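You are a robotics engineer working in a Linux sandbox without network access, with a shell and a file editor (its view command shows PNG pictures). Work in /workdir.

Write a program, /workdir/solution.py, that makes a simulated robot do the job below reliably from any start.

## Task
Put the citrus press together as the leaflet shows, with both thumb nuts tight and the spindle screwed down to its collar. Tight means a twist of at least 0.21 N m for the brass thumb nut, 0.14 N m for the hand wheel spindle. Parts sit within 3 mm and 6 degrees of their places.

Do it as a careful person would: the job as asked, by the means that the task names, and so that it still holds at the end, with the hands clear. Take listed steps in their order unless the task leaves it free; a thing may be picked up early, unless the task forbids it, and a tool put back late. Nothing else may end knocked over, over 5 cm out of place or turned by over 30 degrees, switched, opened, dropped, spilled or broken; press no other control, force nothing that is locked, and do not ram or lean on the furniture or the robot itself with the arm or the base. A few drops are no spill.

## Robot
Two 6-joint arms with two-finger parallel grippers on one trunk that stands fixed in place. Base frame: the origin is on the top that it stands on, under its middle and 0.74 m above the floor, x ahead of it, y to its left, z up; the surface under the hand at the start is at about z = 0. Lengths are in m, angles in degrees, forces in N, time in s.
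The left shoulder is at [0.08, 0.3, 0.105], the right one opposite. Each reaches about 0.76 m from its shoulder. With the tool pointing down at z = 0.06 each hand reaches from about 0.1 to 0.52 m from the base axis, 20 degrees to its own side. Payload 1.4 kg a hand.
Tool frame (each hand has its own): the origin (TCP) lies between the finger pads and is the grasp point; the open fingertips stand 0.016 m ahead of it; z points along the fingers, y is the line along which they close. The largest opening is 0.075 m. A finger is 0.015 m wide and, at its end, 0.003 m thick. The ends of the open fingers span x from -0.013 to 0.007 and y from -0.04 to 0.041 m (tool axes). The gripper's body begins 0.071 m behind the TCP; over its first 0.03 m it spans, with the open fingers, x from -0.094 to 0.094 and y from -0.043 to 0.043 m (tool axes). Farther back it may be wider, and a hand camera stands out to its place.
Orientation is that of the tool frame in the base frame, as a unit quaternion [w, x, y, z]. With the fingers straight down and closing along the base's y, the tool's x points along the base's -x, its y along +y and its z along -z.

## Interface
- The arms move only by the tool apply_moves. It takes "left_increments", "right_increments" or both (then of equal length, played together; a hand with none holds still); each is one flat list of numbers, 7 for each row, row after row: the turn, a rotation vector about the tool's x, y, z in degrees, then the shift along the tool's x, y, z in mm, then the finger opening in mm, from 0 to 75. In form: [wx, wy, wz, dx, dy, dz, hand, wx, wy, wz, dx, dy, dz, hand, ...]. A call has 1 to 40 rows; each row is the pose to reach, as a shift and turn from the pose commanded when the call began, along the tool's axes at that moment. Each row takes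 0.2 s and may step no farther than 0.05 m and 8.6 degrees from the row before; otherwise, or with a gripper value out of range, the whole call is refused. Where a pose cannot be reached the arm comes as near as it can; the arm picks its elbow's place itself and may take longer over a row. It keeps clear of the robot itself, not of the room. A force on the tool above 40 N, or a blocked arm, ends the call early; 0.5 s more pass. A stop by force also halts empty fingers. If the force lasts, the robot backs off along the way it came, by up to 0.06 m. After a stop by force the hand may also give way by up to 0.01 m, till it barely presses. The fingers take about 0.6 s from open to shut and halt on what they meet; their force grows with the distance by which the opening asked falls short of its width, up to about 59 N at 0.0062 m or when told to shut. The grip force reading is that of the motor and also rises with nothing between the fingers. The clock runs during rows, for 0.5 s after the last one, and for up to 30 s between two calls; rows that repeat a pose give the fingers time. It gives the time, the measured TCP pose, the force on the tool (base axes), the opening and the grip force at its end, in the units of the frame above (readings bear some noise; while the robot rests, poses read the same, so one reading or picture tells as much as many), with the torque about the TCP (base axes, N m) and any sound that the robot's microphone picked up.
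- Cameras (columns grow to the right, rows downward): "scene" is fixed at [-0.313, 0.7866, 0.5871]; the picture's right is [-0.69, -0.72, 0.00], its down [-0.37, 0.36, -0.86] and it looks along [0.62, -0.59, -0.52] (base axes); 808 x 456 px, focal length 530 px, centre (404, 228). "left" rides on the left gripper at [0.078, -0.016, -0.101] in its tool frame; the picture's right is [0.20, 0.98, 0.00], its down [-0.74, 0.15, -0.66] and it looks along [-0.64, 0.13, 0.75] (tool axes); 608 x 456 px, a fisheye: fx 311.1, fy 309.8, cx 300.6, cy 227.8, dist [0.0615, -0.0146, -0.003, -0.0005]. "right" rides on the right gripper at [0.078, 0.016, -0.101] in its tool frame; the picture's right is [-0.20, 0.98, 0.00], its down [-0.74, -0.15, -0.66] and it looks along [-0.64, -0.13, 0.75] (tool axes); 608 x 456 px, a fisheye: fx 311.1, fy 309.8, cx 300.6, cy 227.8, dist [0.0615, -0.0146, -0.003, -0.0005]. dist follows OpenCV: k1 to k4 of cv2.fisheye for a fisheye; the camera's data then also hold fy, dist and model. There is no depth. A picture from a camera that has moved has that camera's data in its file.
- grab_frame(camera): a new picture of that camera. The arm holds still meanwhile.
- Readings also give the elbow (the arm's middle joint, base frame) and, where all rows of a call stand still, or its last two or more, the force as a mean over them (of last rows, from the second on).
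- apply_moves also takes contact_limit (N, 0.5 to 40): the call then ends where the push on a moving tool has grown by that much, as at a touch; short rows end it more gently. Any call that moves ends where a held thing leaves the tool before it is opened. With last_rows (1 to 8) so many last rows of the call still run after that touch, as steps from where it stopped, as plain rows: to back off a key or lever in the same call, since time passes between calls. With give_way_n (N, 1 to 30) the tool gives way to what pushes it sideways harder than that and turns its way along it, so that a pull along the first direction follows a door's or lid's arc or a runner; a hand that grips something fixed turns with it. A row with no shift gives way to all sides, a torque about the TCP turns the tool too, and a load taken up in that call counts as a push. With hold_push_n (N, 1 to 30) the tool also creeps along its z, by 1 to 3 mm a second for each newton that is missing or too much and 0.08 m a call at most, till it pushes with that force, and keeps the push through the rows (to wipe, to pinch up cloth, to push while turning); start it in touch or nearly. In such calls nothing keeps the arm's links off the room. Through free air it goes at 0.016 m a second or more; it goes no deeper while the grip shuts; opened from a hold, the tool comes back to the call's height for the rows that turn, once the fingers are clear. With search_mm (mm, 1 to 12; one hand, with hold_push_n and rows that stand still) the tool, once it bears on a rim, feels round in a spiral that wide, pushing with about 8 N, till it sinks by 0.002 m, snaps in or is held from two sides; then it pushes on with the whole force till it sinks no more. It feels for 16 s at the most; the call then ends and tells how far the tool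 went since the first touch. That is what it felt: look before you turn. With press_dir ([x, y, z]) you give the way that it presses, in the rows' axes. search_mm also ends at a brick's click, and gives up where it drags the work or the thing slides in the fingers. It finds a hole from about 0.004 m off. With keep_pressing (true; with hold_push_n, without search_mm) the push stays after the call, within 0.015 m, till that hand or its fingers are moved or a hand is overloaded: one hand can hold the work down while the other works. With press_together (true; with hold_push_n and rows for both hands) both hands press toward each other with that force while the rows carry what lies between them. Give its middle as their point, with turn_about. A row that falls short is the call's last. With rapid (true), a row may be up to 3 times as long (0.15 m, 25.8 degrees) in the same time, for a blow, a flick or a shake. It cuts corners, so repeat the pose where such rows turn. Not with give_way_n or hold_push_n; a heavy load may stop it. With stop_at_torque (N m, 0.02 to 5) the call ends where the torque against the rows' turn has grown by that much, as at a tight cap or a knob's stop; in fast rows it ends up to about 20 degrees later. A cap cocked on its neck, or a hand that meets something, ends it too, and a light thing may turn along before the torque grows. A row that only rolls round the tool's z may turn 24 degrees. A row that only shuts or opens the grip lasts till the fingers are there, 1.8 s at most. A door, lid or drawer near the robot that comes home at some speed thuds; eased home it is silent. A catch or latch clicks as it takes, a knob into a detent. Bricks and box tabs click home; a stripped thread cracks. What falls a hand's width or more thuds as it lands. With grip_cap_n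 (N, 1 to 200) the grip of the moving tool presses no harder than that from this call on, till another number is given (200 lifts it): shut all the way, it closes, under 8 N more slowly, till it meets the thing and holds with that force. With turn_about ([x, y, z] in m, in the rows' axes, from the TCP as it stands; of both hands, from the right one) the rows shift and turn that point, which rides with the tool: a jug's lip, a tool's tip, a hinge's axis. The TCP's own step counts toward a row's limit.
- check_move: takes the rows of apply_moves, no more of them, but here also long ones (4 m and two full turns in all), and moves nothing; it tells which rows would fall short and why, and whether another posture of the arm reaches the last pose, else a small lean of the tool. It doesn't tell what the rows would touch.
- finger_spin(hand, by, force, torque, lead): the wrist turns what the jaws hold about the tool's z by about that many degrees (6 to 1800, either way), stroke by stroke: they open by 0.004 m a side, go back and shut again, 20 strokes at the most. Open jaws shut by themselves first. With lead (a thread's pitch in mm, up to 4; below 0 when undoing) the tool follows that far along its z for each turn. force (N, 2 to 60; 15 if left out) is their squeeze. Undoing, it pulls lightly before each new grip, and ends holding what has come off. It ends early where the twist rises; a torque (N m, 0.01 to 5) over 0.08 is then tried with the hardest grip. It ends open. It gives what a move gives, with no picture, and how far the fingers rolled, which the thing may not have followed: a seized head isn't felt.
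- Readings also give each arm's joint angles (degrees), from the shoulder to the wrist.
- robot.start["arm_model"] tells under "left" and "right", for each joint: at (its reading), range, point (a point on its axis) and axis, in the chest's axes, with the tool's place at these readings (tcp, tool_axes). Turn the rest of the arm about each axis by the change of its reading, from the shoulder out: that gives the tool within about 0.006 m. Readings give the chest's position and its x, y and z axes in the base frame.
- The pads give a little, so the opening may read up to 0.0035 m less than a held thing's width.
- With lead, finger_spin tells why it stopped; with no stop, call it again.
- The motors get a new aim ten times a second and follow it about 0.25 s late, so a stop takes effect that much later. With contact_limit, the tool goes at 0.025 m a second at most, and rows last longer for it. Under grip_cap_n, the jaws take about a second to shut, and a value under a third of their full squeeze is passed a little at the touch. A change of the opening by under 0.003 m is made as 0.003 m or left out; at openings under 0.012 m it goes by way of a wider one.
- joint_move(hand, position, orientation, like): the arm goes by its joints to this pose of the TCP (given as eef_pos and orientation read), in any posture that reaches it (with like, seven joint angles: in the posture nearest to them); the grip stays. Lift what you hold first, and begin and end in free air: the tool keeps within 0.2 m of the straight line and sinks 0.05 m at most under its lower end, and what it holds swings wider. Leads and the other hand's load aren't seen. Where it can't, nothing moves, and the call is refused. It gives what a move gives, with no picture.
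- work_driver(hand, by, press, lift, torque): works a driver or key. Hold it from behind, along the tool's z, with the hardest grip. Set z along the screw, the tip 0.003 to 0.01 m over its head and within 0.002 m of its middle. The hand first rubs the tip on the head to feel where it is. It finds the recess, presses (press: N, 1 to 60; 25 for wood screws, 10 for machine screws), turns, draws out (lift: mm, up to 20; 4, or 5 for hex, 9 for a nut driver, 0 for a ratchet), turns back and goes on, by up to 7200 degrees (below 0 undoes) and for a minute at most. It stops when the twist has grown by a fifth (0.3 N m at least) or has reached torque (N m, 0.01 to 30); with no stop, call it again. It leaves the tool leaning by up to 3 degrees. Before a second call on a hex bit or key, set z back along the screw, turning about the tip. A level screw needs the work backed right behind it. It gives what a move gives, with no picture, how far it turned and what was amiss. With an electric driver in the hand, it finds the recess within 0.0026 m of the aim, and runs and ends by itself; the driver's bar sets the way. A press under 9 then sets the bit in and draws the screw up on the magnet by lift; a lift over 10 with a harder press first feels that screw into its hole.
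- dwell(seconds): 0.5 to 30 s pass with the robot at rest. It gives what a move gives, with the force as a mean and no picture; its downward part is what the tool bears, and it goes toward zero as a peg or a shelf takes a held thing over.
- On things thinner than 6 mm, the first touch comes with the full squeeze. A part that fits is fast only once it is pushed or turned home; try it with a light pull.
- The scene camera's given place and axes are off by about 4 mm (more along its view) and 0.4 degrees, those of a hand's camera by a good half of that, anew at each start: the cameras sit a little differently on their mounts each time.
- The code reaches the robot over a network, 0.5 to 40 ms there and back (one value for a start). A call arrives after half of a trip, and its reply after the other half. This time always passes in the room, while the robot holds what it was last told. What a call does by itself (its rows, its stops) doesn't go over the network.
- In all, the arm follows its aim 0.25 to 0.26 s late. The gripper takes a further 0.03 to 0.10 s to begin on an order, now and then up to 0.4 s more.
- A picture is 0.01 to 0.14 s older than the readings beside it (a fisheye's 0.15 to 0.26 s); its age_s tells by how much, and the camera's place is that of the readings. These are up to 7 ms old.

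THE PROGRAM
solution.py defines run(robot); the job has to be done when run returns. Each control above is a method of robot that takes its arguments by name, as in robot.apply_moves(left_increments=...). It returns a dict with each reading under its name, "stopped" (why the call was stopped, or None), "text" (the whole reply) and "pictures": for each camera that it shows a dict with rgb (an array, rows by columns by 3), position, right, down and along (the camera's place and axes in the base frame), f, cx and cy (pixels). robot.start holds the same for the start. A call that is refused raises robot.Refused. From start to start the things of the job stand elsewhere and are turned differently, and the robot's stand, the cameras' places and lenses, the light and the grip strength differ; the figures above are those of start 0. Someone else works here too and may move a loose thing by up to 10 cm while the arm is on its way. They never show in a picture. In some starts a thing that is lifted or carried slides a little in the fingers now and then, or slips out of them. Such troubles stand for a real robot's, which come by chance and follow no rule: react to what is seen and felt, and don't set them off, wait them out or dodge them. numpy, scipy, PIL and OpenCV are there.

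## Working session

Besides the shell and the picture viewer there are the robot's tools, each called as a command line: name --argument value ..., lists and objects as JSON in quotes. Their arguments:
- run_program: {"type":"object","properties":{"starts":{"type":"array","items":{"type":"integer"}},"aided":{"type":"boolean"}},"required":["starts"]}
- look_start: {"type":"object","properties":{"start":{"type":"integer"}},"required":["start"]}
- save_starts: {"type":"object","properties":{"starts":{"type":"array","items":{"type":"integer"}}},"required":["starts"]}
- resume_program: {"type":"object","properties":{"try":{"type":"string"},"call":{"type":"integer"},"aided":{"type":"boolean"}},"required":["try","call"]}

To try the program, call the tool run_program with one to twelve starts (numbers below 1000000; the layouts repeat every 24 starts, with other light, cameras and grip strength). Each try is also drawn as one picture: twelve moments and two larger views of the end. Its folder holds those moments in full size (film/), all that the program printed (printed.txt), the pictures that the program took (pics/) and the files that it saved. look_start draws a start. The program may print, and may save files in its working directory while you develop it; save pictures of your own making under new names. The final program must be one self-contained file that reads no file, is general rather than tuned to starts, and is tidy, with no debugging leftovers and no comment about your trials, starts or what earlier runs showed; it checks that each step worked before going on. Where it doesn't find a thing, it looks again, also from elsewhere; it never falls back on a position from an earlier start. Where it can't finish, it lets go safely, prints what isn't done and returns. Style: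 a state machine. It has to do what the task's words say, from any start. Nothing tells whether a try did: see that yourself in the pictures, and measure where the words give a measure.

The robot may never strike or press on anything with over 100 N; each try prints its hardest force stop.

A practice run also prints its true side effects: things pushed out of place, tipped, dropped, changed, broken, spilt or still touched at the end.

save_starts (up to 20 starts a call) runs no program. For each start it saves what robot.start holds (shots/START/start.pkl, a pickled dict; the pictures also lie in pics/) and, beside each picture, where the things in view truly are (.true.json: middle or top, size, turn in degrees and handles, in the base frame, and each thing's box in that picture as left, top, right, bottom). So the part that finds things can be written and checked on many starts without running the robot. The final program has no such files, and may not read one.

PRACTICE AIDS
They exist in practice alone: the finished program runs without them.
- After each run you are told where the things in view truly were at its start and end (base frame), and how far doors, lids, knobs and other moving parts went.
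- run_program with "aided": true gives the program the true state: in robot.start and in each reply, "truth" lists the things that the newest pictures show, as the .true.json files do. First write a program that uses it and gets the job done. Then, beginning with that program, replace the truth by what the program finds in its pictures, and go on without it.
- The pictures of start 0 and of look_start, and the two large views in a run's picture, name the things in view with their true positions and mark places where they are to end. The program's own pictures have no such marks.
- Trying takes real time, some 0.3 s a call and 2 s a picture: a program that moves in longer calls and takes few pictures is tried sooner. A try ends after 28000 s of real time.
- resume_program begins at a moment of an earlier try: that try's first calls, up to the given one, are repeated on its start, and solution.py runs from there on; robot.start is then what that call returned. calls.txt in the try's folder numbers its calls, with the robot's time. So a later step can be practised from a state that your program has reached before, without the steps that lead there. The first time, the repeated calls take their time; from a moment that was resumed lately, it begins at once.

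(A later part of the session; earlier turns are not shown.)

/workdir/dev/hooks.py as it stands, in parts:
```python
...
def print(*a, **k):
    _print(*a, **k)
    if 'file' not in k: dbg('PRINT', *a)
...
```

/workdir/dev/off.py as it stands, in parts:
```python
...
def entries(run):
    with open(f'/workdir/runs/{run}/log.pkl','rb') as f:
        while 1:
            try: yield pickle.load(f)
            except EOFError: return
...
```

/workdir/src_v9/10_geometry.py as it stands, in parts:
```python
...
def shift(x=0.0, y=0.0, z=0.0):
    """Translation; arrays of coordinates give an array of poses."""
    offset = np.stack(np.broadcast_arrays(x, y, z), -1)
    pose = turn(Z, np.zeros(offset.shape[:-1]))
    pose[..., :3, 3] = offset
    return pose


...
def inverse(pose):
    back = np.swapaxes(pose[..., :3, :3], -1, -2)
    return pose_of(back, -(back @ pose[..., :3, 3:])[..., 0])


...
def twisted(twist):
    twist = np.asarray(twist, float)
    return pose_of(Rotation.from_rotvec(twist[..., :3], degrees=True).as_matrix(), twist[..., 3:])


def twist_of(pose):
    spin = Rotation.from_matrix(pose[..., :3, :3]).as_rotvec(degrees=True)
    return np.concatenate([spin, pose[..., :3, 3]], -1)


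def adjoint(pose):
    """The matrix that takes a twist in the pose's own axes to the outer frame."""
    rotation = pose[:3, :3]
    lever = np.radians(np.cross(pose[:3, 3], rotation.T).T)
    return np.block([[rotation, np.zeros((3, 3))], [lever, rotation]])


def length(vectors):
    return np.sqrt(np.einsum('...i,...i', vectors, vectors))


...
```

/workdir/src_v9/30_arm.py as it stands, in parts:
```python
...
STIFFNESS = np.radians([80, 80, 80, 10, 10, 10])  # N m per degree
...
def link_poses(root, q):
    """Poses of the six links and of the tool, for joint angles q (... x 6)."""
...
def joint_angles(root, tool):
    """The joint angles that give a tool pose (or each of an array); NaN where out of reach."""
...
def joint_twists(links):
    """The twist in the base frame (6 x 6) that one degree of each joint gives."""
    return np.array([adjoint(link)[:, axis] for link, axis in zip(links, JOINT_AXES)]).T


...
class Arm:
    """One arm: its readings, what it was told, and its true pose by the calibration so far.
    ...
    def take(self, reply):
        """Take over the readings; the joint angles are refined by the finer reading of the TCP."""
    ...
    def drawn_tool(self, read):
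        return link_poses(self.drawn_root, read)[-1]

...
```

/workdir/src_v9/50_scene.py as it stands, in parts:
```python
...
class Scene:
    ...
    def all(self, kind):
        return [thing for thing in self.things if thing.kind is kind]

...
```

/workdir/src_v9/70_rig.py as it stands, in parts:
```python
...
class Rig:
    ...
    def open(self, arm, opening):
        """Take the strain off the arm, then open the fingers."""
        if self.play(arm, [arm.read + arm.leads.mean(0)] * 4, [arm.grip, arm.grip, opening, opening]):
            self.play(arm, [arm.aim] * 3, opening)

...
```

```bash
cd /workdir && cat > dev/lag.py <<'E'
"""lag.py RUN side: reckoned aim against the aim that the force reading implies"""
exec(open('/workdir/dev/off.py').read())
def series(run,name):
    out=[]
    for e in entries(run):
        if e[0]=='start': a=Arm(name,e[1],0);cmd=a.drawn_tool(a.read)
        if e[0]=='call' and e[2]=='apply_moves' and name+'_increments' in e[3]:
            k,r=e[3],e[4];R=np.reshape(k[name+'_increments'],(-1,7));a.take(r)
            short=any('out of reach' in x for x in r)
            cmd=a.drawn_tool(a.read) if r['stopped'] or short else cmd@twisted(R[-1,:6])
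            links=link_poses(a.drawn_root,a.read);J=adjoint(shift(*-links[-1][:3,3]))@joint_twists(links)
            tau=J[:3].T@a.torque+np.degrees(J[3:].T@a.force)/1000
            out.append(dict(call=e[1],read=a.read,lag=joint_angles(a.drawn_root,cmd)-a.read,tau=tau,stop=bool(r['stopped'] or short),cmd=cmd,rows=len(R),root=a.drawn_root,opt=[x for x in k if 'incre' not in x],way=length(R[-1,3:6])))
    return out
if __name__=='__main__':
    S=series(sys.argv[1],sys.argv[2])
    L=np.array([s['lag'] for s in S]);T=np.array([s['tau'] for s in S])/STIFFNESS;ok=np.isfinite(L).all(1)
    dL,dT=np.diff(L[ok],axis=0),np.diff(T[ok],axis=0)
    print('slope',[(round(np.polyfit(dT[:,j],dL[:,j],1)[0],2),round(np.corrcoef(dT[:,j],dL[:,j])[0,1],2)) for j in range(6)])
    for s in S[::int(sys.argv[3])]:
        true=link_poses(s['root'],s['read']-s['tau']/STIFFNESS)[-1];d=true@inverse(s['cmd'])
        print(s['call'],'S'*s['stop'],s['read'].round(),'lag',s['lag'].round(1),'F',(-s['tau']/STIFFNESS).round(1),'rot',twist_of(d)[:3].round(1),'pos',(true-s['cmd'])[:3,3].round(1))
E
python3 dev/lag.py 019_start46 right 4 | cut -c1-200
```

```text
slope [(np.float64(-0.04), np.float64(-0.13)), (np.float64(0.06), np.float64(0.07)), (np.float64(-0.17), np.float64(-0.23)), (np.float64(0.01), np.float64(0.06)), (np.float64(0.01), np.float64(0.03)),
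3  [ 0.  7. 53. 84.  1.  1.] lag [-0.1 -0.5 -0.6  0.1  0.2 -0.1] F [-0.1  0.   0.6  5.6 -0.1 -0.3] rot [-0.4  7.3  0.1] pos [-20.6  -1.4 -18.2]
17  [59. -4. 74. 53. 38. 81.] lag [ 0.   0.1 -0.3 -0.4 -0.4 -0.5] F [-0.2 -1.  -1.8 -8.9  0.5  2. ] rot [ 9.3 -3.1 -0.4] pos [ 2.3  4.3 41.8]
25  [ 60.  13.  61.  48.  20. 102.] lag [-0.3  0.2 -0.5  0.8  0.7  0.2] F [-0.5 -0.1 -0.2 -1.2 -1.1  0.7] rot [ 1.4 -1.4 -2.1] pos [8.4 1.2 6.3]
37  [ 59.  -9. 105.  35.  10. -49.] lag [-0.1 -0.8  0.3 -0.4  0.4 -0.1] F [-0.2 -0.2 -0.6 -2.9 -0.4 -0.8] rot [ 2.  -2.4 -0.3] pos [ 9.   7.6 10.6]
57  [-72. -46. 114.  81.  19. 111.] lag [-0.9 -0.5  0.6  0.6  0.6 -1.2] F [-0.4  0.3  0.9  3.8 -4.6 -0.3] rot [ 3.1  5.4 -2.7] pos [-13.3   1.2 -16.8]
165  [ 36.  17.  76.  54.  44. -17.] lag [ 0.2  1.1 -0.4  0.2  0.6 -0.6] F [1.2 0.7 1.4 6.9 2.  0.5] rot [-4.1  8.1  1. ] pos [-32.6 -10.9 -10.3]
186  [ 18. -13. 136.  28. -24.  31.] lag [ 0.  -0.1  0.1 -0.3  0.1  0. ] F [ 0.  -0.1 -0.3 -1.3  0.1  0.1] rot [ 0.5 -1.3 -0. ] pos [5.7 2.2 3.7]
192  [67. 31. 45. 66.  1. -1.] lag [-0.2 -0.6 -0.7 -0.3  0.1 -0.2] F [ 0.1 -0.9 -0.5 -0.4  0.1  0. ] rot [0.1 0.1 0.1] pos [-2.5  0.3  0.7]
197  [67. 31. 44. 66.  1. -1.] lag [-0.2 -0.9  0.5 -0.8  0.2 -0.1] F [  0.3  -1.2  -1.7 -10.3   0.4   0.2] rot [11.2 -4.2  0.3] pos [ 8.8 33.4 40. ]
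201  [68. 26. 63. 53.  1. -1.] lag [-0.  -0.8 -0.2 -0.7  0.1 -0.1] F [ 0.2 -0.1 -0.1 -0.6  0.7  0.1] rot [-0.7  0.9  0.4] pos [-3.2  1.7 -6.8]
206  [67. 26. 64. 52.  1. -1.] lag [-0.  -0.8 -0.1 -1.   0.   0.1] F [ -0.2  -1.8  -2.4 -12.6  -0.3  -0.2] rot [13.7 -6.1 -0.3] pos [18.8 37.6 54.8]
210  [67. 28. 52. 60.  2. -1.] lag [ 0.1 -0.3  0.4 -0.1  0.   0.1] F [-0.1 -0.5 -0.7 -3.7 -0.2 -0.2] rot [ 4.3 -2.2 -0.2] pos [ 7.8 12.3 16.4]
241  [ 54.  24.  79.  65. -48.  70.] lag [ 0.4 -0.3 -0.2  0.4 -0.4  0.6] F [-0.2 -0.2  0.2  2.5 -1.1 -0.6] rot [-3.4  1.5  0.1] pos [ -2.  -13.1  -2. ]
246  [ 54.  24.  79.  66. -48.  71.] lag [ 0.3 -0.2  0.2 -0.1 -0.3  0.1] F [ 0.7 -0.1 -0.9 -5.8  0.8  0.8] rot [ 6.7 -3.4  0.3] pos [10.8 26.1  8.3]
252  [77. 17. 57. 56. -7.  5.] lag [ 0.2 -0.5  0.2 -0.2 -0.2  0. ] F [-0.2  0.5  1.2  7.9 -0.6 -0.3] rot [-10.    1.7  -0.5] pos [ -0.8 -26.9 -33.6]
257  [78. 16. 59. 55. -7.  5.] lag [ 0.2 -0.6  0.2 -0.3 -0.3 -0.1] F [ 0.1  1.1  1.8 10.9  0.1  0.3] rot [-14.    3.6  -0.2] pos [ -8.3 -36.  -49.1]
261  [78. 12. 69. 47. -8.  5.] lag [ 0.2 -0.1  0.6 -0.5 -0.1 -0.1] F [ 0.1  0.3  0.4  2.3  0.5 -0.1] rot [-2.8  1.   0.4] pos [-3.  -7.3 -9.3]
265  [78.  9. 96. 24. -8.  5.] lag [ 0.1 -0.2  0.7  0.8  0.1 -0.3] F [ 0.3  0.3  0.6  2.9  0.6 -0.1] rot [-2.4  1.   0.4] pos [-4.4 -5.4 -9.2]
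281  [ 47.   1.  76.  49.  28. -24.] lag [ 0.3  0.4  0.4 -0.7  0.3 -0.3] F [0.4 0.6 0.7 2.5 1.1 0.1] rot [-2.3  3.2  0.5] pos [ -9.   -5.2 -11.3]
405  [ -2.  15. 101.  53.  46. -73.] lag [ 0.2  0.4 -0.1 -0.3  0.8 -0.1] F [-0.   0.2  0.1 -1.  -0.4 -0.7] rot [-1.3 -1.2 -0. ] pos [ 3.1 -5.1 -0.9]
411  [ -2.  21. 111.  38.  47. -73.] lag [-0.1 -0.4 -0.2 -0.4  0.3  0.6] F [0.3 0.  0.6 3.1 0.7 0.7] rot [0.6 4.7 0.4] pos [-18.8   4.   -6.3]
416  [ 65.  29.  44.  72.  43. -43.] lag [-0.4  0.5 -2.3  0.8 -0.1 -0.1] F [1.  0.4 1.1 9.1 1.4 1.1] rot [-10.7   6.7   1.3] pos [-29.1 -28.7 -26.3]
423  [ 67.  32.  39.  76.  35. -36.] lag [-0.9  0.6 -3.   0.3 -0.9 -0.3] F [ 0.1  0.1  0.6  5.7 -0.4  0.5] rot [-7.9  4.2  0.7] pos [-19.8 -21.8 -22.3]
427  [ 67.  33.  38.  77.  36. -36.] lag [-1.2  0.3 -3.  -0.3 -2.5 -0.5] F [ -1.4  -1.3  -1.8 -12.6  -2.1  -1.5] rot [12.  -5.7  0.7] pos [15.6 32.4 33.7]
432  [ 66.  32.  37.  76.  33. -36.] lag [-0.3  1.1 -3.8  1.   0.  -0.2] F [ -0.4  -1.3  -1.6 -10.3   0.4  -1.1] rot [10.8 -5.1  0.7] pos [12.9 26.7 31.3]
437  [ 67.  32.  37.  76.  34. -36.] lag [-0.3  0.9 -3.   1.2  0.  -0.1] F [ -0.7  -1.4  -1.9 -12.6  -0.4  -1.4] rot [14.  -7.2  0.1] pos [20.8 33.5 43. ]
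441  [ 67.  30.  42.  73.  34. -36.] lag [-0.3  1.9 -2.5  3.2 -0.9 -0.3] F [ 0.2  0.7  0.7  4.  -0.3  0.3] rot [-2.6  2.   0.4] pos [-10.3  -9.   -7.9]
445  [ 67.  31.  42.  73.  34. -36.] lag [-0.4  2.2 -2.1  3.6 -1.  -0.1] F [ 0.2  1.2  0.9  3.  -0.9  0.4] rot [-1.5  0.9  0.2] pos [-6.8 -3.  -7.6]
450  [ 71.  15.  69.  49.  16. -13.] lag [-0.4 -0.7 -1.  -0.9 -0.1 -0. ] F [0.2 0.1 0.8 6.1 0.8 0. ] rot [-9.   3.8  1.3] pos [-16.  -22.1 -34.8]
455  [ 71.  20.  58.  58.  15. -14.] lag [-0.4  0.3 -1.9  0.1  0.2  0.1] F [-0.1 -0.2 -0.5 -3.5 -0.  -0.2] rot [ 2.5 -1.2  0.3] pos [1.3 8.5 4.4]
460  [ 71.  20.  59.  57.  16. -14.] lag [-0.4  0.3 -2.2  0.6  0.2 -0.1] F [0.1 0.4 1.1 7.9 0.4 0.1] rot [-10.1   3.8   0.5] pos [-14.8 -29.1 -36.5]
464  [ 71.  18.  63.  55.  16. -15.] lag [-0.3  0.9 -0.5  2.  -0.1  0.5] F [ 0.   0.7  0.2 -1.4  0.3  0.4] rot [ 2.8 -0.6  0.7] pos [-0.5 10.4  4.7]
469  [ 65.   9.  80.  31.  37. -18.] lag [-0.5 -0.7 -0.5 -0.4  0.6 -0.1] F [ 0.7  0.5  2.1 11.8  3.   0.8] rot [-14.1   8.8   2.7] pos [-31.4 -29.5 -55.2]
474  [ 64.   7.  92.  22.  38. -18.] lag [-0.2  0.1 -1.4  0.1 -0.1  0. ] F [ 0.2 -0.   0.4  1.9  1.1 -0.3] rot [-2.7  1.8  1.7] pos [-10.6  -6.8 -15.9]
478  [ 65.   7.  92.  21.  38. -18.] lag [-0.4 -0.  -1.3  0.5  0.1 -0.2] F [-0.  -0.1 -0.5 -3.  -0.5 -0.5] rot [ 2.5 -1.7 -0. ] pos [1.8 6.9 5. ]
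482  [ 64.   7.  92.  21.  38. -18.] lag [-0.3  0.  -1.   0.3 -0.1 -0.1] F [0.3 0.3 0.5 2.2 0.6 0.1] rot [-3.3  2.1  1.1] pos [ -9.9  -5.8 -18.2]
486  [ 65.   7.  92.  21.  38. -18.] lag [-0.4 -0.3 -0.7  0.2  0.1 -0. ] F [0.8 0.3 1.  5.2 2.1 0.7] rot [-6.4  4.8  2.5] pos [-21.7 -12.8 -28.3]
491  [ 65.   7.  93.  20.  38. -18.] lag [-0.4 -0.1 -1.2  0.7  0.3 -0.1] F [ 0.2 -0.1  0.6  3.8  1.4  0.3] rot [-4.3  3.   1.4] pos [-13.3 -10.  -20.9]
495  [ 64.   6.  93.  20.  38. -18.] lag [-0.2  0.1 -1.2  0.6  0.1 -0.3] F [ 0.1  0.4  0.9  4.2  0.5 -0.1] rot [-5.4  3.   0.5] pos [ -9.1 -11.6 -27.6]
499  [ 65.   7.  93.  20.  38. -18.] lag [-0.3  0.  -1.2  0.5 -0.3  0. ] F [0.6 0.3 0.8 3.8 1.6 0.5] rot [-4.8  3.7  2.3] pos [-18.1  -9.9 -24. ]
504  [ 92.  31.  51.  70. -63.  57.] lag [-0.2  1.  -3.1  2.4 -0.3  0.2] F [ 0.2  0.3  0.3  1.1  1.4 -0. ] rot [-1.6  1.5  1.2] pos [ -6.2  -0.1 -14.4]
508  [ 92.  32.  50.  72. -63.  57.] lag [-0.3 -0.1 -1.3  0.5 -0.1 -0.1] F [-0.5 -0.4  0.2  3.5 -1.2 -0.9] rot [-4.8 -1.3 -0.3] pos [  4.2 -13.9  -5.1]
512  [ 64.   6.  93.  20.  38. -19.] lag [-0.3  0.1 -1.1  0.1  0.2  0.2] F [-0.4 -0.2 -0.5 -2.3 -1.  -0.6] rot [ 1.9 -2.2 -0.9] pos [6.7 3.6 4.4]
517  [ 92.  32.  51.  71. -64.  57.] lag [-0.4  0.1 -1.5  0.7  0.1 -0. ] F [-2.1  1.   2.4 15.1 -0.8 -2.3] rot [-21.1  -1.4  -1. ] pos [ 15.4 -54.7 -30. ]
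521  [ 92.  31.  52.  70. -63.  57.] lag [-0.2  0.7 -2.4  1.9 -0.2  0.6] F [ 0.9  0.7 -0.2 -4.8  3.5  1. ] rot [4.7 3.5 2.7] pos [-16.8  23.4 -10.9]
526  [ 92.  31.  52.  69. -63.  57.] lag [-0.2  0.6 -2.3  1.9 -0.1  0.6] F [-0.3 -0.   0.3  2.4 -0.4  0.2] rot [-2.9 -0.4 -0.1] pos [ 1.6 -7.7 -8.8]
530  [ 64.   7.  94.  20.  38. -18.] lag [-0.3 -0.1 -1.   0.2  0.1 -0.1] F [-0.  -0.1 -0.3 -1.5 -0.2 -0.3] rot [ 1.  -0.9  0.1] pos [0.1 3.1 0.2]
535  [ 82.   2.  99.  15. -19.   8.] lag [ 0.   0.7 -1.4  0.8 -1.   0.4] F [ 0.7 -0.4 -1.1 -5.7  1.9  1.2] rot [7.6 0.7 3. ] pos [-11.9  16.   27.7]
539  [ 81.   2.  99.  15. -18.   7.] lag [ 0.2  0.7 -1.7  1.3 -1.3  0.8] F [ 1.   0.2 -0.5 -3.5  2.5  1.5] rot [4.6 1.5 4. ] pos [-16.   13.5  10.2]
544  [ 65.   6.  94.  20.  38. -18.] lag [-0.6 -0.1 -0.9  0.3  0.5 -0.1] F [0.2 0.2 0.4 1.8 0.5 0. ] rot [-2.8  1.4  0.7] pos [ -8.3  -3.9 -15.9]
549  [ 64.   7.  93.  19.  38. -19.] lag [-0.1 -0.2 -0.5  0.7  0.  -0. ] F [-0.1 -0.1 -0.2 -0.9 -0.4  0.1] rot [ 1.  -0.6 -0.4] pos [2.3 3.1 1.9]
556  [ 34. -19. 126.  76.  -4. -84.] lag [-0.   0.6 -0.   0.2 -0.2 -0.2] F [ 0.1 -0.1 -0.4 -1.5 -0.2 -0.3] rot [ 1.6 -2.3  0.1] pos [7.1 5.3 2.9]
561  [ 35. -14. 140.  58.  -4. -84.] lag [-0.1  0.3 -0.4 -0.1  0.  -0.2] F [ 0.1 -0.2 -0.5 -2.3 -0.  -0.4] rot [ 1.5 -2.2  0.3] pos [8.2 6.2 1.1]
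567  [ 53.  39.  27.  73.  60. -43.] lag [-0.  -0.4  0.8 -1.3  0.4  0.1] F [-0.8 -1.  -1.  -6.3 -0.2 -0.8] rot [ 5.9 -5.5 -0.9] pos [14.8  6.3 22.5]
571  [ 53.  38.  30.  72.  60. -43.] lag [-0.1  0.8 -2.1  0.7  0.3 -0.3] F [ -1.3  -1.2  -1.7 -12.5  -1.1  -1.5] rot [ 11.6 -10.9  -1.9] pos [30.6 16.6 39. ]
576  [ 53.  38.  30.  71.  60. -42.] lag [-0.1  0.8 -2.3  0.9  0.6 -0.3] F [-0.6 -0.9 -1.  -6.3  0.  -0.7] rot [ 5.9 -5.2 -0.8] pos [13.7  8.4 19. ]
581  [ 53.  38.  30.  71.  60. -43.] lag [-0.1  1.4 -3.7  1.8  0.5 -0.4] F [-0.3 -0.8 -0.8 -4.4  0.7 -0.5] rot [ 4.4 -3.2 -0. ] pos [ 6.6  6.1 13.5]
585  [ 53.  31.  50.  59.  60. -42.] lag [-0.1  0.9 -0.3  1.7 -0.9 -0.7] F [ 1.2  1.4  2.3 12.8  1.1  1.6] rot [-11.6  11.6   1.5] pos [-37.9 -24.8 -26.9]
589  [ 81.  41.  21.  76. -55.  40.] lag [-0.2 -0.6  1.1 -0.7  0.5 -0.2] F [-0.3  0.1  0.6  7.5 -0.6 -1.1] rot [-9.1  0.3 -0.5] pos [ -0.4 -24.8 -14. ]
595  [ 50.  32.  55.  52.  73. -47.] lag [-0.  -0.  -1.   0.4  0.3 -0.1] F [-0.4 -0.1 -0.4 -2.6 -0.7 -0.8] rot [ 1.9 -2.8 -0.9] pos [9.5 4.4 0.1]
599  [ 51.  32.  53.  54.  72. -47.] lag [-0.1 -0.   0.7 -0.9  0.3  0.1] F [-1.7 -0.1 -1.  -7.  -3.2 -1.8] rot [ 5.5 -8.5 -3.6] pos [32.   8.5 14.5]
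603  [ 85.  34.  49.  60. -69.  47.] lag [-0.   0.4  0.4  0.6  0.5 -0. ] F [ 0.5  0.2  0.  -1.5  1.8  1.5] rot [4.2 1.  0.8] pos [-5.6 10.2  3.8]
607  [ 50.  31.  56.  51.  72. -46.] lag [ 0.1  0.5 -1.   0.9  0.3 -0.4] F [-2.1 -0.5 -1.3 -7.9 -3.2 -2. ] rot [ 6.9 -9.7 -4.4] pos [38.5  7.6 17.9]
611  [ 85.  33.  50.  59. -70.  47.] lag [ 0.   0.  -0.3  0.1  0.1  0.2] F [-3.   0.9  1.9 10.8 -3.9 -2.2] rot [-16.3  -1.9  -4.4] pos [ 24.9 -45.9 -18.3]
615  [ 50.  31.  56.  52.  72. -46.] lag [-0.   0.2 -0.9  0.7  0.3 -0.7] F [-1.8 -0.5 -1.3 -7.2 -3.  -1.5] rot [ 5.7 -8.3 -4. ] pos [33.6  7.9 14.4]
620  [ 50.  31.  57.  52.  72. -47.] lag [ 0.   0.2 -0.9  0.6  0.5 -0.2] F [ -2.7  -0.9  -2.1 -11.8  -3.8  -2.8] rot [ 10.6 -13.8  -5.4] pos [51.2 11.9 30.5]
624  [ 85.  33.  51.  59. -70.  47.] lag [-0.   0.  -0.1  0.  -0.1 -0.1] F [ 0.2 -0.1 -0.  -0.  -0.   0.1] rot [0.3 0.1 0.3] pos [-2.2  0.8  0.7]
628  [ 50.  31.  58.  50.  72. -46.] lag [ 0.   0.5 -1.1  1.1  0.3 -0.7] F [-0.2 -0.5 -0.5 -1.7  0.2 -0.3] rot [ 2.1 -1.7 -0.4] pos [3.5 1.6 7.8]
633  [ 85.  33.  52.  58. -70.  47.] lag [ 0.   0.2 -0.3  0.4 -0.2 -0. ] F [ 1.7  0.6 -0.4 -5.9  5.2  1.5] rot [7.9 3.9 4.7] pos [-21.3  33.1  -3. ]
637  [ 85.  33.  52.  58. -70.  47.] lag [-0.  -0.3  0.4 -0.4 -0.3 -0. ] F [-2.   0.5  1.4  8.7 -3.4 -1.8] rot [-12.8  -1.6  -3.1] pos [ 17.1 -35.5 -12.9]
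641  [ 50.  31.  58.  51.  72. -47.] lag [-0.1 -0.4 -0.4  0.3  0.3 -0. ] F [-1.2 -0.5 -1.  -4.9 -1.4 -1.1] rot [ 4.3 -5.5 -2. ] pos [21.3  6.7  9.4]
645  [ 50.  34.  45.  59.  73. -46.] lag [ 0.   0.3 -1.2  1.4 -0.1 -0.9] F [1.3 0.3 0.7 4.7 1.7 1.1] rot [-4.4  5.8  2. ] pos [-20.7  -4.8 -10.1]
650  [ 54.  12.  91.  10.  49. -17.] lag [-0.1  0.2 -0.8  1.1  0.1 -0.5] F [ 0.1 -0.2 -0.1 -0.2  0.3  0.4] rot [0.6 0.3 0.2] pos [-2.7  0.6  1.9]
654  [ 85.  33.  52.  58. -70.  48.] lag [-0.1 -0.   1.1  0.1  1.2 -0.1] F [-1.4  1.3  1.6  7.4 -0.2 -1.3] rot [-10.3  -0.4  -1.7] pos [ 11.  -24.4 -17.2]
658  [ 54.  12.  91.  11.  50. -17.] lag [-0.1  0.  -0.3  0.1  0.2 -0.1] F [ 0.3 -0.2 -0.2 -0.4  0.6  0.3] rot [0.4 0.2 0.7] pos [-4.6  1.1  2.2]
662  [ 54.  12.  91.  10.  49. -17.] lag [-0.1  0.  -0.4  0.   0.6  0. ] F [-0.2 -0.5 -0.8 -3.2 -0.7 -0.2] rot [ 3.1 -3.  -1.3] pos [ 8.1  4.  15.8]
667  [ 71.   3. 102.   2.  -9.   2.] lag [ 0.4  0.5 -0.4  0.4 -0.7  0.2] F [ 0.2 -0.2 -1.  -4.8  0.7  0.6] rot [ 6.6 -1.4  1.1] pos [-0.2  9.4 31.1]
671  [ 54.  12.  91.  11.  49. -17.] lag [-0.1  0.2 -0.3 -0.   0.6 -0.2] F [-0.5 -0.5 -1.2 -5.5 -2.1 -0.8] rot [ 5.3 -5.5 -2.8] pos [16.9  7.3 26.6]
676 S [ 54.  11.  93.   8.  48. -16.] lag [ 0.  0.  0.  0. -0.  0.] F [-0.4  0.3 -0.2 -1.7 -2.6 -0.9] rot [ 0.9 -2.5 -2.5] pos [13.5  3.   1.9]
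```

```bash
cd /workdir; ls; wc -l src/*.py; cat build.sh; cat dev/hooks.py
```

```text
__pycache__
build.sh
dev
pics
runs
shots
solution.py
src
src_v5
src_v6
src_v7
src_v8
src_v9
start0
    30 src/00_head.py
   230 src/10_geometry.py
   146 src/20_parts.py
   221 src/30_arm.py
   232 src/40_vision.py
   351 src/50_scene.py
   352 src/60_planner.py
   170 src/70_rig.py
    68 src/80_lookout.py
   635 src/90_job.py
  2435 total
#!/bin/bash
# ./build.sh            -> final solution.py
# ./build.sh dev [test] -> solution.py with logging hooks (and a test file)
cd /workdir
if [ "$1" = dev ]; then cat src/*.py dev/hooks.py $2 > solution.py; else cat src/*.py | grep -v '^ *dbg(' > solution.py; fi
python3 -m py_compile solution.py && wc -l solution.py


# ===== DEV HOOKS =====
import pickle, io, time, os, sys, zlib, traceback
np.set_printoptions(precision=2, linewidth=200, suppress=True)
_G = globals()
def _named():
    out = {}
    for k, v in _G.items():
        if isinstance(v, (Kind, Shape)) or (isinstance(v, type) and v.__module__ == Kind.__module__): out[id(v)] = k
    return out
class _P(pickle.Pickler):
    def __init__(s, f): super().__init__(f); s.named = _named()
    def persistent_id(s, o):
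        if isinstance(o, _Robot): return 'robot'
        if isinstance(o, type): return None
        return s.named.get(id(o))
    def reducer_override(s, o):
        if isinstance(o, type) and id(o) in s.named: return eval, (s.named[id(o)], _Glob())
        return NotImplemented
class _Glob: pass
def _dumps(o):
    f = io.BytesIO(); named = _named()
    class P(pickle.Pickler):
        def persistent_id(s, x):
            if isinstance(x, _Robot): return 'robot'
            return named.get(id(x))
        def reducer_override(s, x):
            if not isinstance(x, type) and id(type(x)) in named and hasattr(x, '__dict__') and not isinstance(x, BaseException):
                d = dict(x.__dict__)
                if isinstance(x, View): d['rgb'] = cv2.imencode('.png', x.rgb)[1] if _KEEP_RGB[0] else None
                if isinstance(x, Scene): d.pop('fixtures')
                return object.__new__, (type(x),), d
            return NotImplemented
    P(f, 4).dump(o)
    return f.getvalue()
_KEEP_RGB = [True]
def _loads(b, robot=None):
    class U(pickle.Unpickler):
        def persistent_load(s, k): return robot if k == 'robot' else _G[k]
    return U(io.BytesIO(b)).load()
class _Robot:
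    def __init__(s, r, calls=0): s.r = r; s.start = r.start; s.Refused = r.Refused; s.calls = calls; s.last = r.start; s.truth = r.start.get('truth'); s.t = r.start.get('time_s', 0)
    def __getattr__(s, n):
        def f(**k):
            if s.t > CAP[0]: raise _Stop('time')
            s.calls += 1
            rep = getattr(s.r, n)(**k)
            if n != 'grab_frame': s.last = rep
            if rep.get('truth'): s.truth = rep['truth']
            s.t = rep.get('time_s', s.t)
            _log(('call', s.calls, n, k, {a: b for a, b in rep.items() if a not in ('pictures', 'text', 'truth')}, rep['text'] if rep.get('stopped') or 'sound' in str(list(rep)) else None))
            return rep
        return f
def _log(e):
    with open('log.pkl', 'ab') as f: pickle.dump(e, f)
def dbg(*a):
    with open('dbg.txt', 'a') as f: print(f'[{_R[0].calls} {_R[0].t:.0f}s]' if _R[0] else '', *a, file=f)
_R = [None]
_look = Rig.look
def _look_logged(self, arm):
    v = _look(self, arm); v.call = self.robot.calls
    _KEEP_RGB[0] = True
    _log(('view', self.robot.calls, zlib.compress(_dumps((self.scene, v)), 1), self.robot.truth))
    return v
Rig.look = _look_logged
def _truth_errors(job):
    T = _R[0].truth or []
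    names = {'press base': BASE, 'steel juice cup': CUP, 'yellow pulp sieve': SIEVE, 'funnel cradle': CRADLE, 'press funnel': FUNNEL, 'orange reamer cone': CONE, 'press dome': DOME, 'green yoke': YOKE, 'long black sleeve': SLEEVE, 'hand wheel spindle': SPINDLE, 'brass thumb nut': NUT, 'beech peg board': BOARD, 'leaflet': LEAFLET}
    e = job.errand
    if not e or e.thing.pose is None: return ''
    c = [np.array(t['centre']) * 1000 - carry(e.thing.world(), [e.thing.kind.shape.middle])[0] for t in T if names.get(t['name']) is e.thing.kind]
    b = [np.array(t['centre']) * 1000 - carry(job.scene.base.world(), [BASE.shape.middle])[0] for t in T if t['name'] == 'press base']
    if b: job._off = b[0]
    return (min(c, key=length) - getattr(job, '_off', 0)).round(1) if c else ''
class _Stop(Exception): pass
def _wrap(name):
    method = getattr(Job, name)
    def state(self):
        _KEEP_RGB[0] = name in ('find_base', 'find_parts', 'search')
        views = self.lookout.views
        if not _KEEP_RGB[0]: self.lookout.views = []
        _log(('state', _R[0].calls, name, zlib.compress(_dumps(self), 1)))
        self.lookout.views = views
        e = self.errand
        dbg(name, *((e.thing.name, e.arm.name, 'tilt %.0f' % angle_between(e.hold.tool[:3, 2], -np.eye(3)[2]), 'w', e.hold.width, 'relay' * (e.spot is not None)) if e and name == 'reach' else ()), 'cpu %.0f' % time.process_time())
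        if name in STOP_AT or name == 'choose' and len(self.steps) <= LEFT[0]: raise _Stop(name)
        return method(self)
    state.__name__ = name
    setattr(Job, name, state)
STOP_AT, LEFT, CAP = [], [-1], [2300]
for _n in 'get_up find_base find_parts search choose reach grasp deliver set_down line_up lower release start_thread take_up screw tighten check recover retreat set_aside finish push_aside'.split():
    if hasattr(Job, _n): _wrap(_n)
_measure = Scene.measure
def _measure_logged(self, view, things=None):
    o = _measure(self, view, things)
    if sys._getframe(1).f_code.co_name not in ('try_out',):
        dbg('    see', getattr(view, 'call', ''), view.arm.name[0], ' '.join('%s:%.2f' % (t.name[:4], s.agreement) for t, s in o.items()))
    return o
Scene.measure = _measure_logged
_print = print
def print(*a, **k):
    _print(*a, **k)
    if 'file' not in k: dbg('PRINT', *a)
def tr(name, z=.1):
    return [(np.round(np.array(t['centre']) * 1000).astype(int).tolist(), t['yaw'], t['tilt']) for t in _R[0].truth or [] if name in t['name'] and t['centre'][2] > z]
RESUME = None
def run(robot):
    if RESUME:
        ent = []
        with open(f'/workdir/runs/{RESUME[0]}/log.pkl', 'rb') as f:
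            while True:
                try: e = pickle.load(f)
                except EOFError: break
                if e[0] == 'start': start = e[1]
                if e[0] == 'state' and e[1] == RESUME[1]: ent.append(e)
        e = ent[0] if len(RESUME) < 3 else ([x for x in ent if x[2] == RESUME[2]] or ent)[-1]
        robot = _R[0] = _Robot(robot, e[1]); _log(('start', start))
        job = _loads(zlib.decompress(e[3]), robot); job.scene.fixtures = Scene(start).fixtures
        for v in job.lookout.views: v.rgb = cv2.imdecode(v.rgb, 1)
        def same(h, kind): return next((x for x in kind.holds if np.allclose(x.tool, h.tool)), h)
        job.steps = STEPS[len(STEPS) - len(job.steps):] if job.steps else []
        state = getattr(job, RESUME[2] if len(RESUME) > 2 else e[2])
    else:
        robot = _R[0] = _Robot(robot); _log(('start', dict(robot.start)))
        job = Job(robot); state = job.get_up
    try: job.run(state)
    except _Stop as stop: _print('DEV STOP', stop)
    finally: job.lookout.views = []; _log(('state', robot.calls, 'end', zlib.compress(_dumps(job), 1))); _print('time', round(robot.t), 'cpu', round(time.process_time()), 'left', [s.kind.name for s in job.steps][:2])
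```

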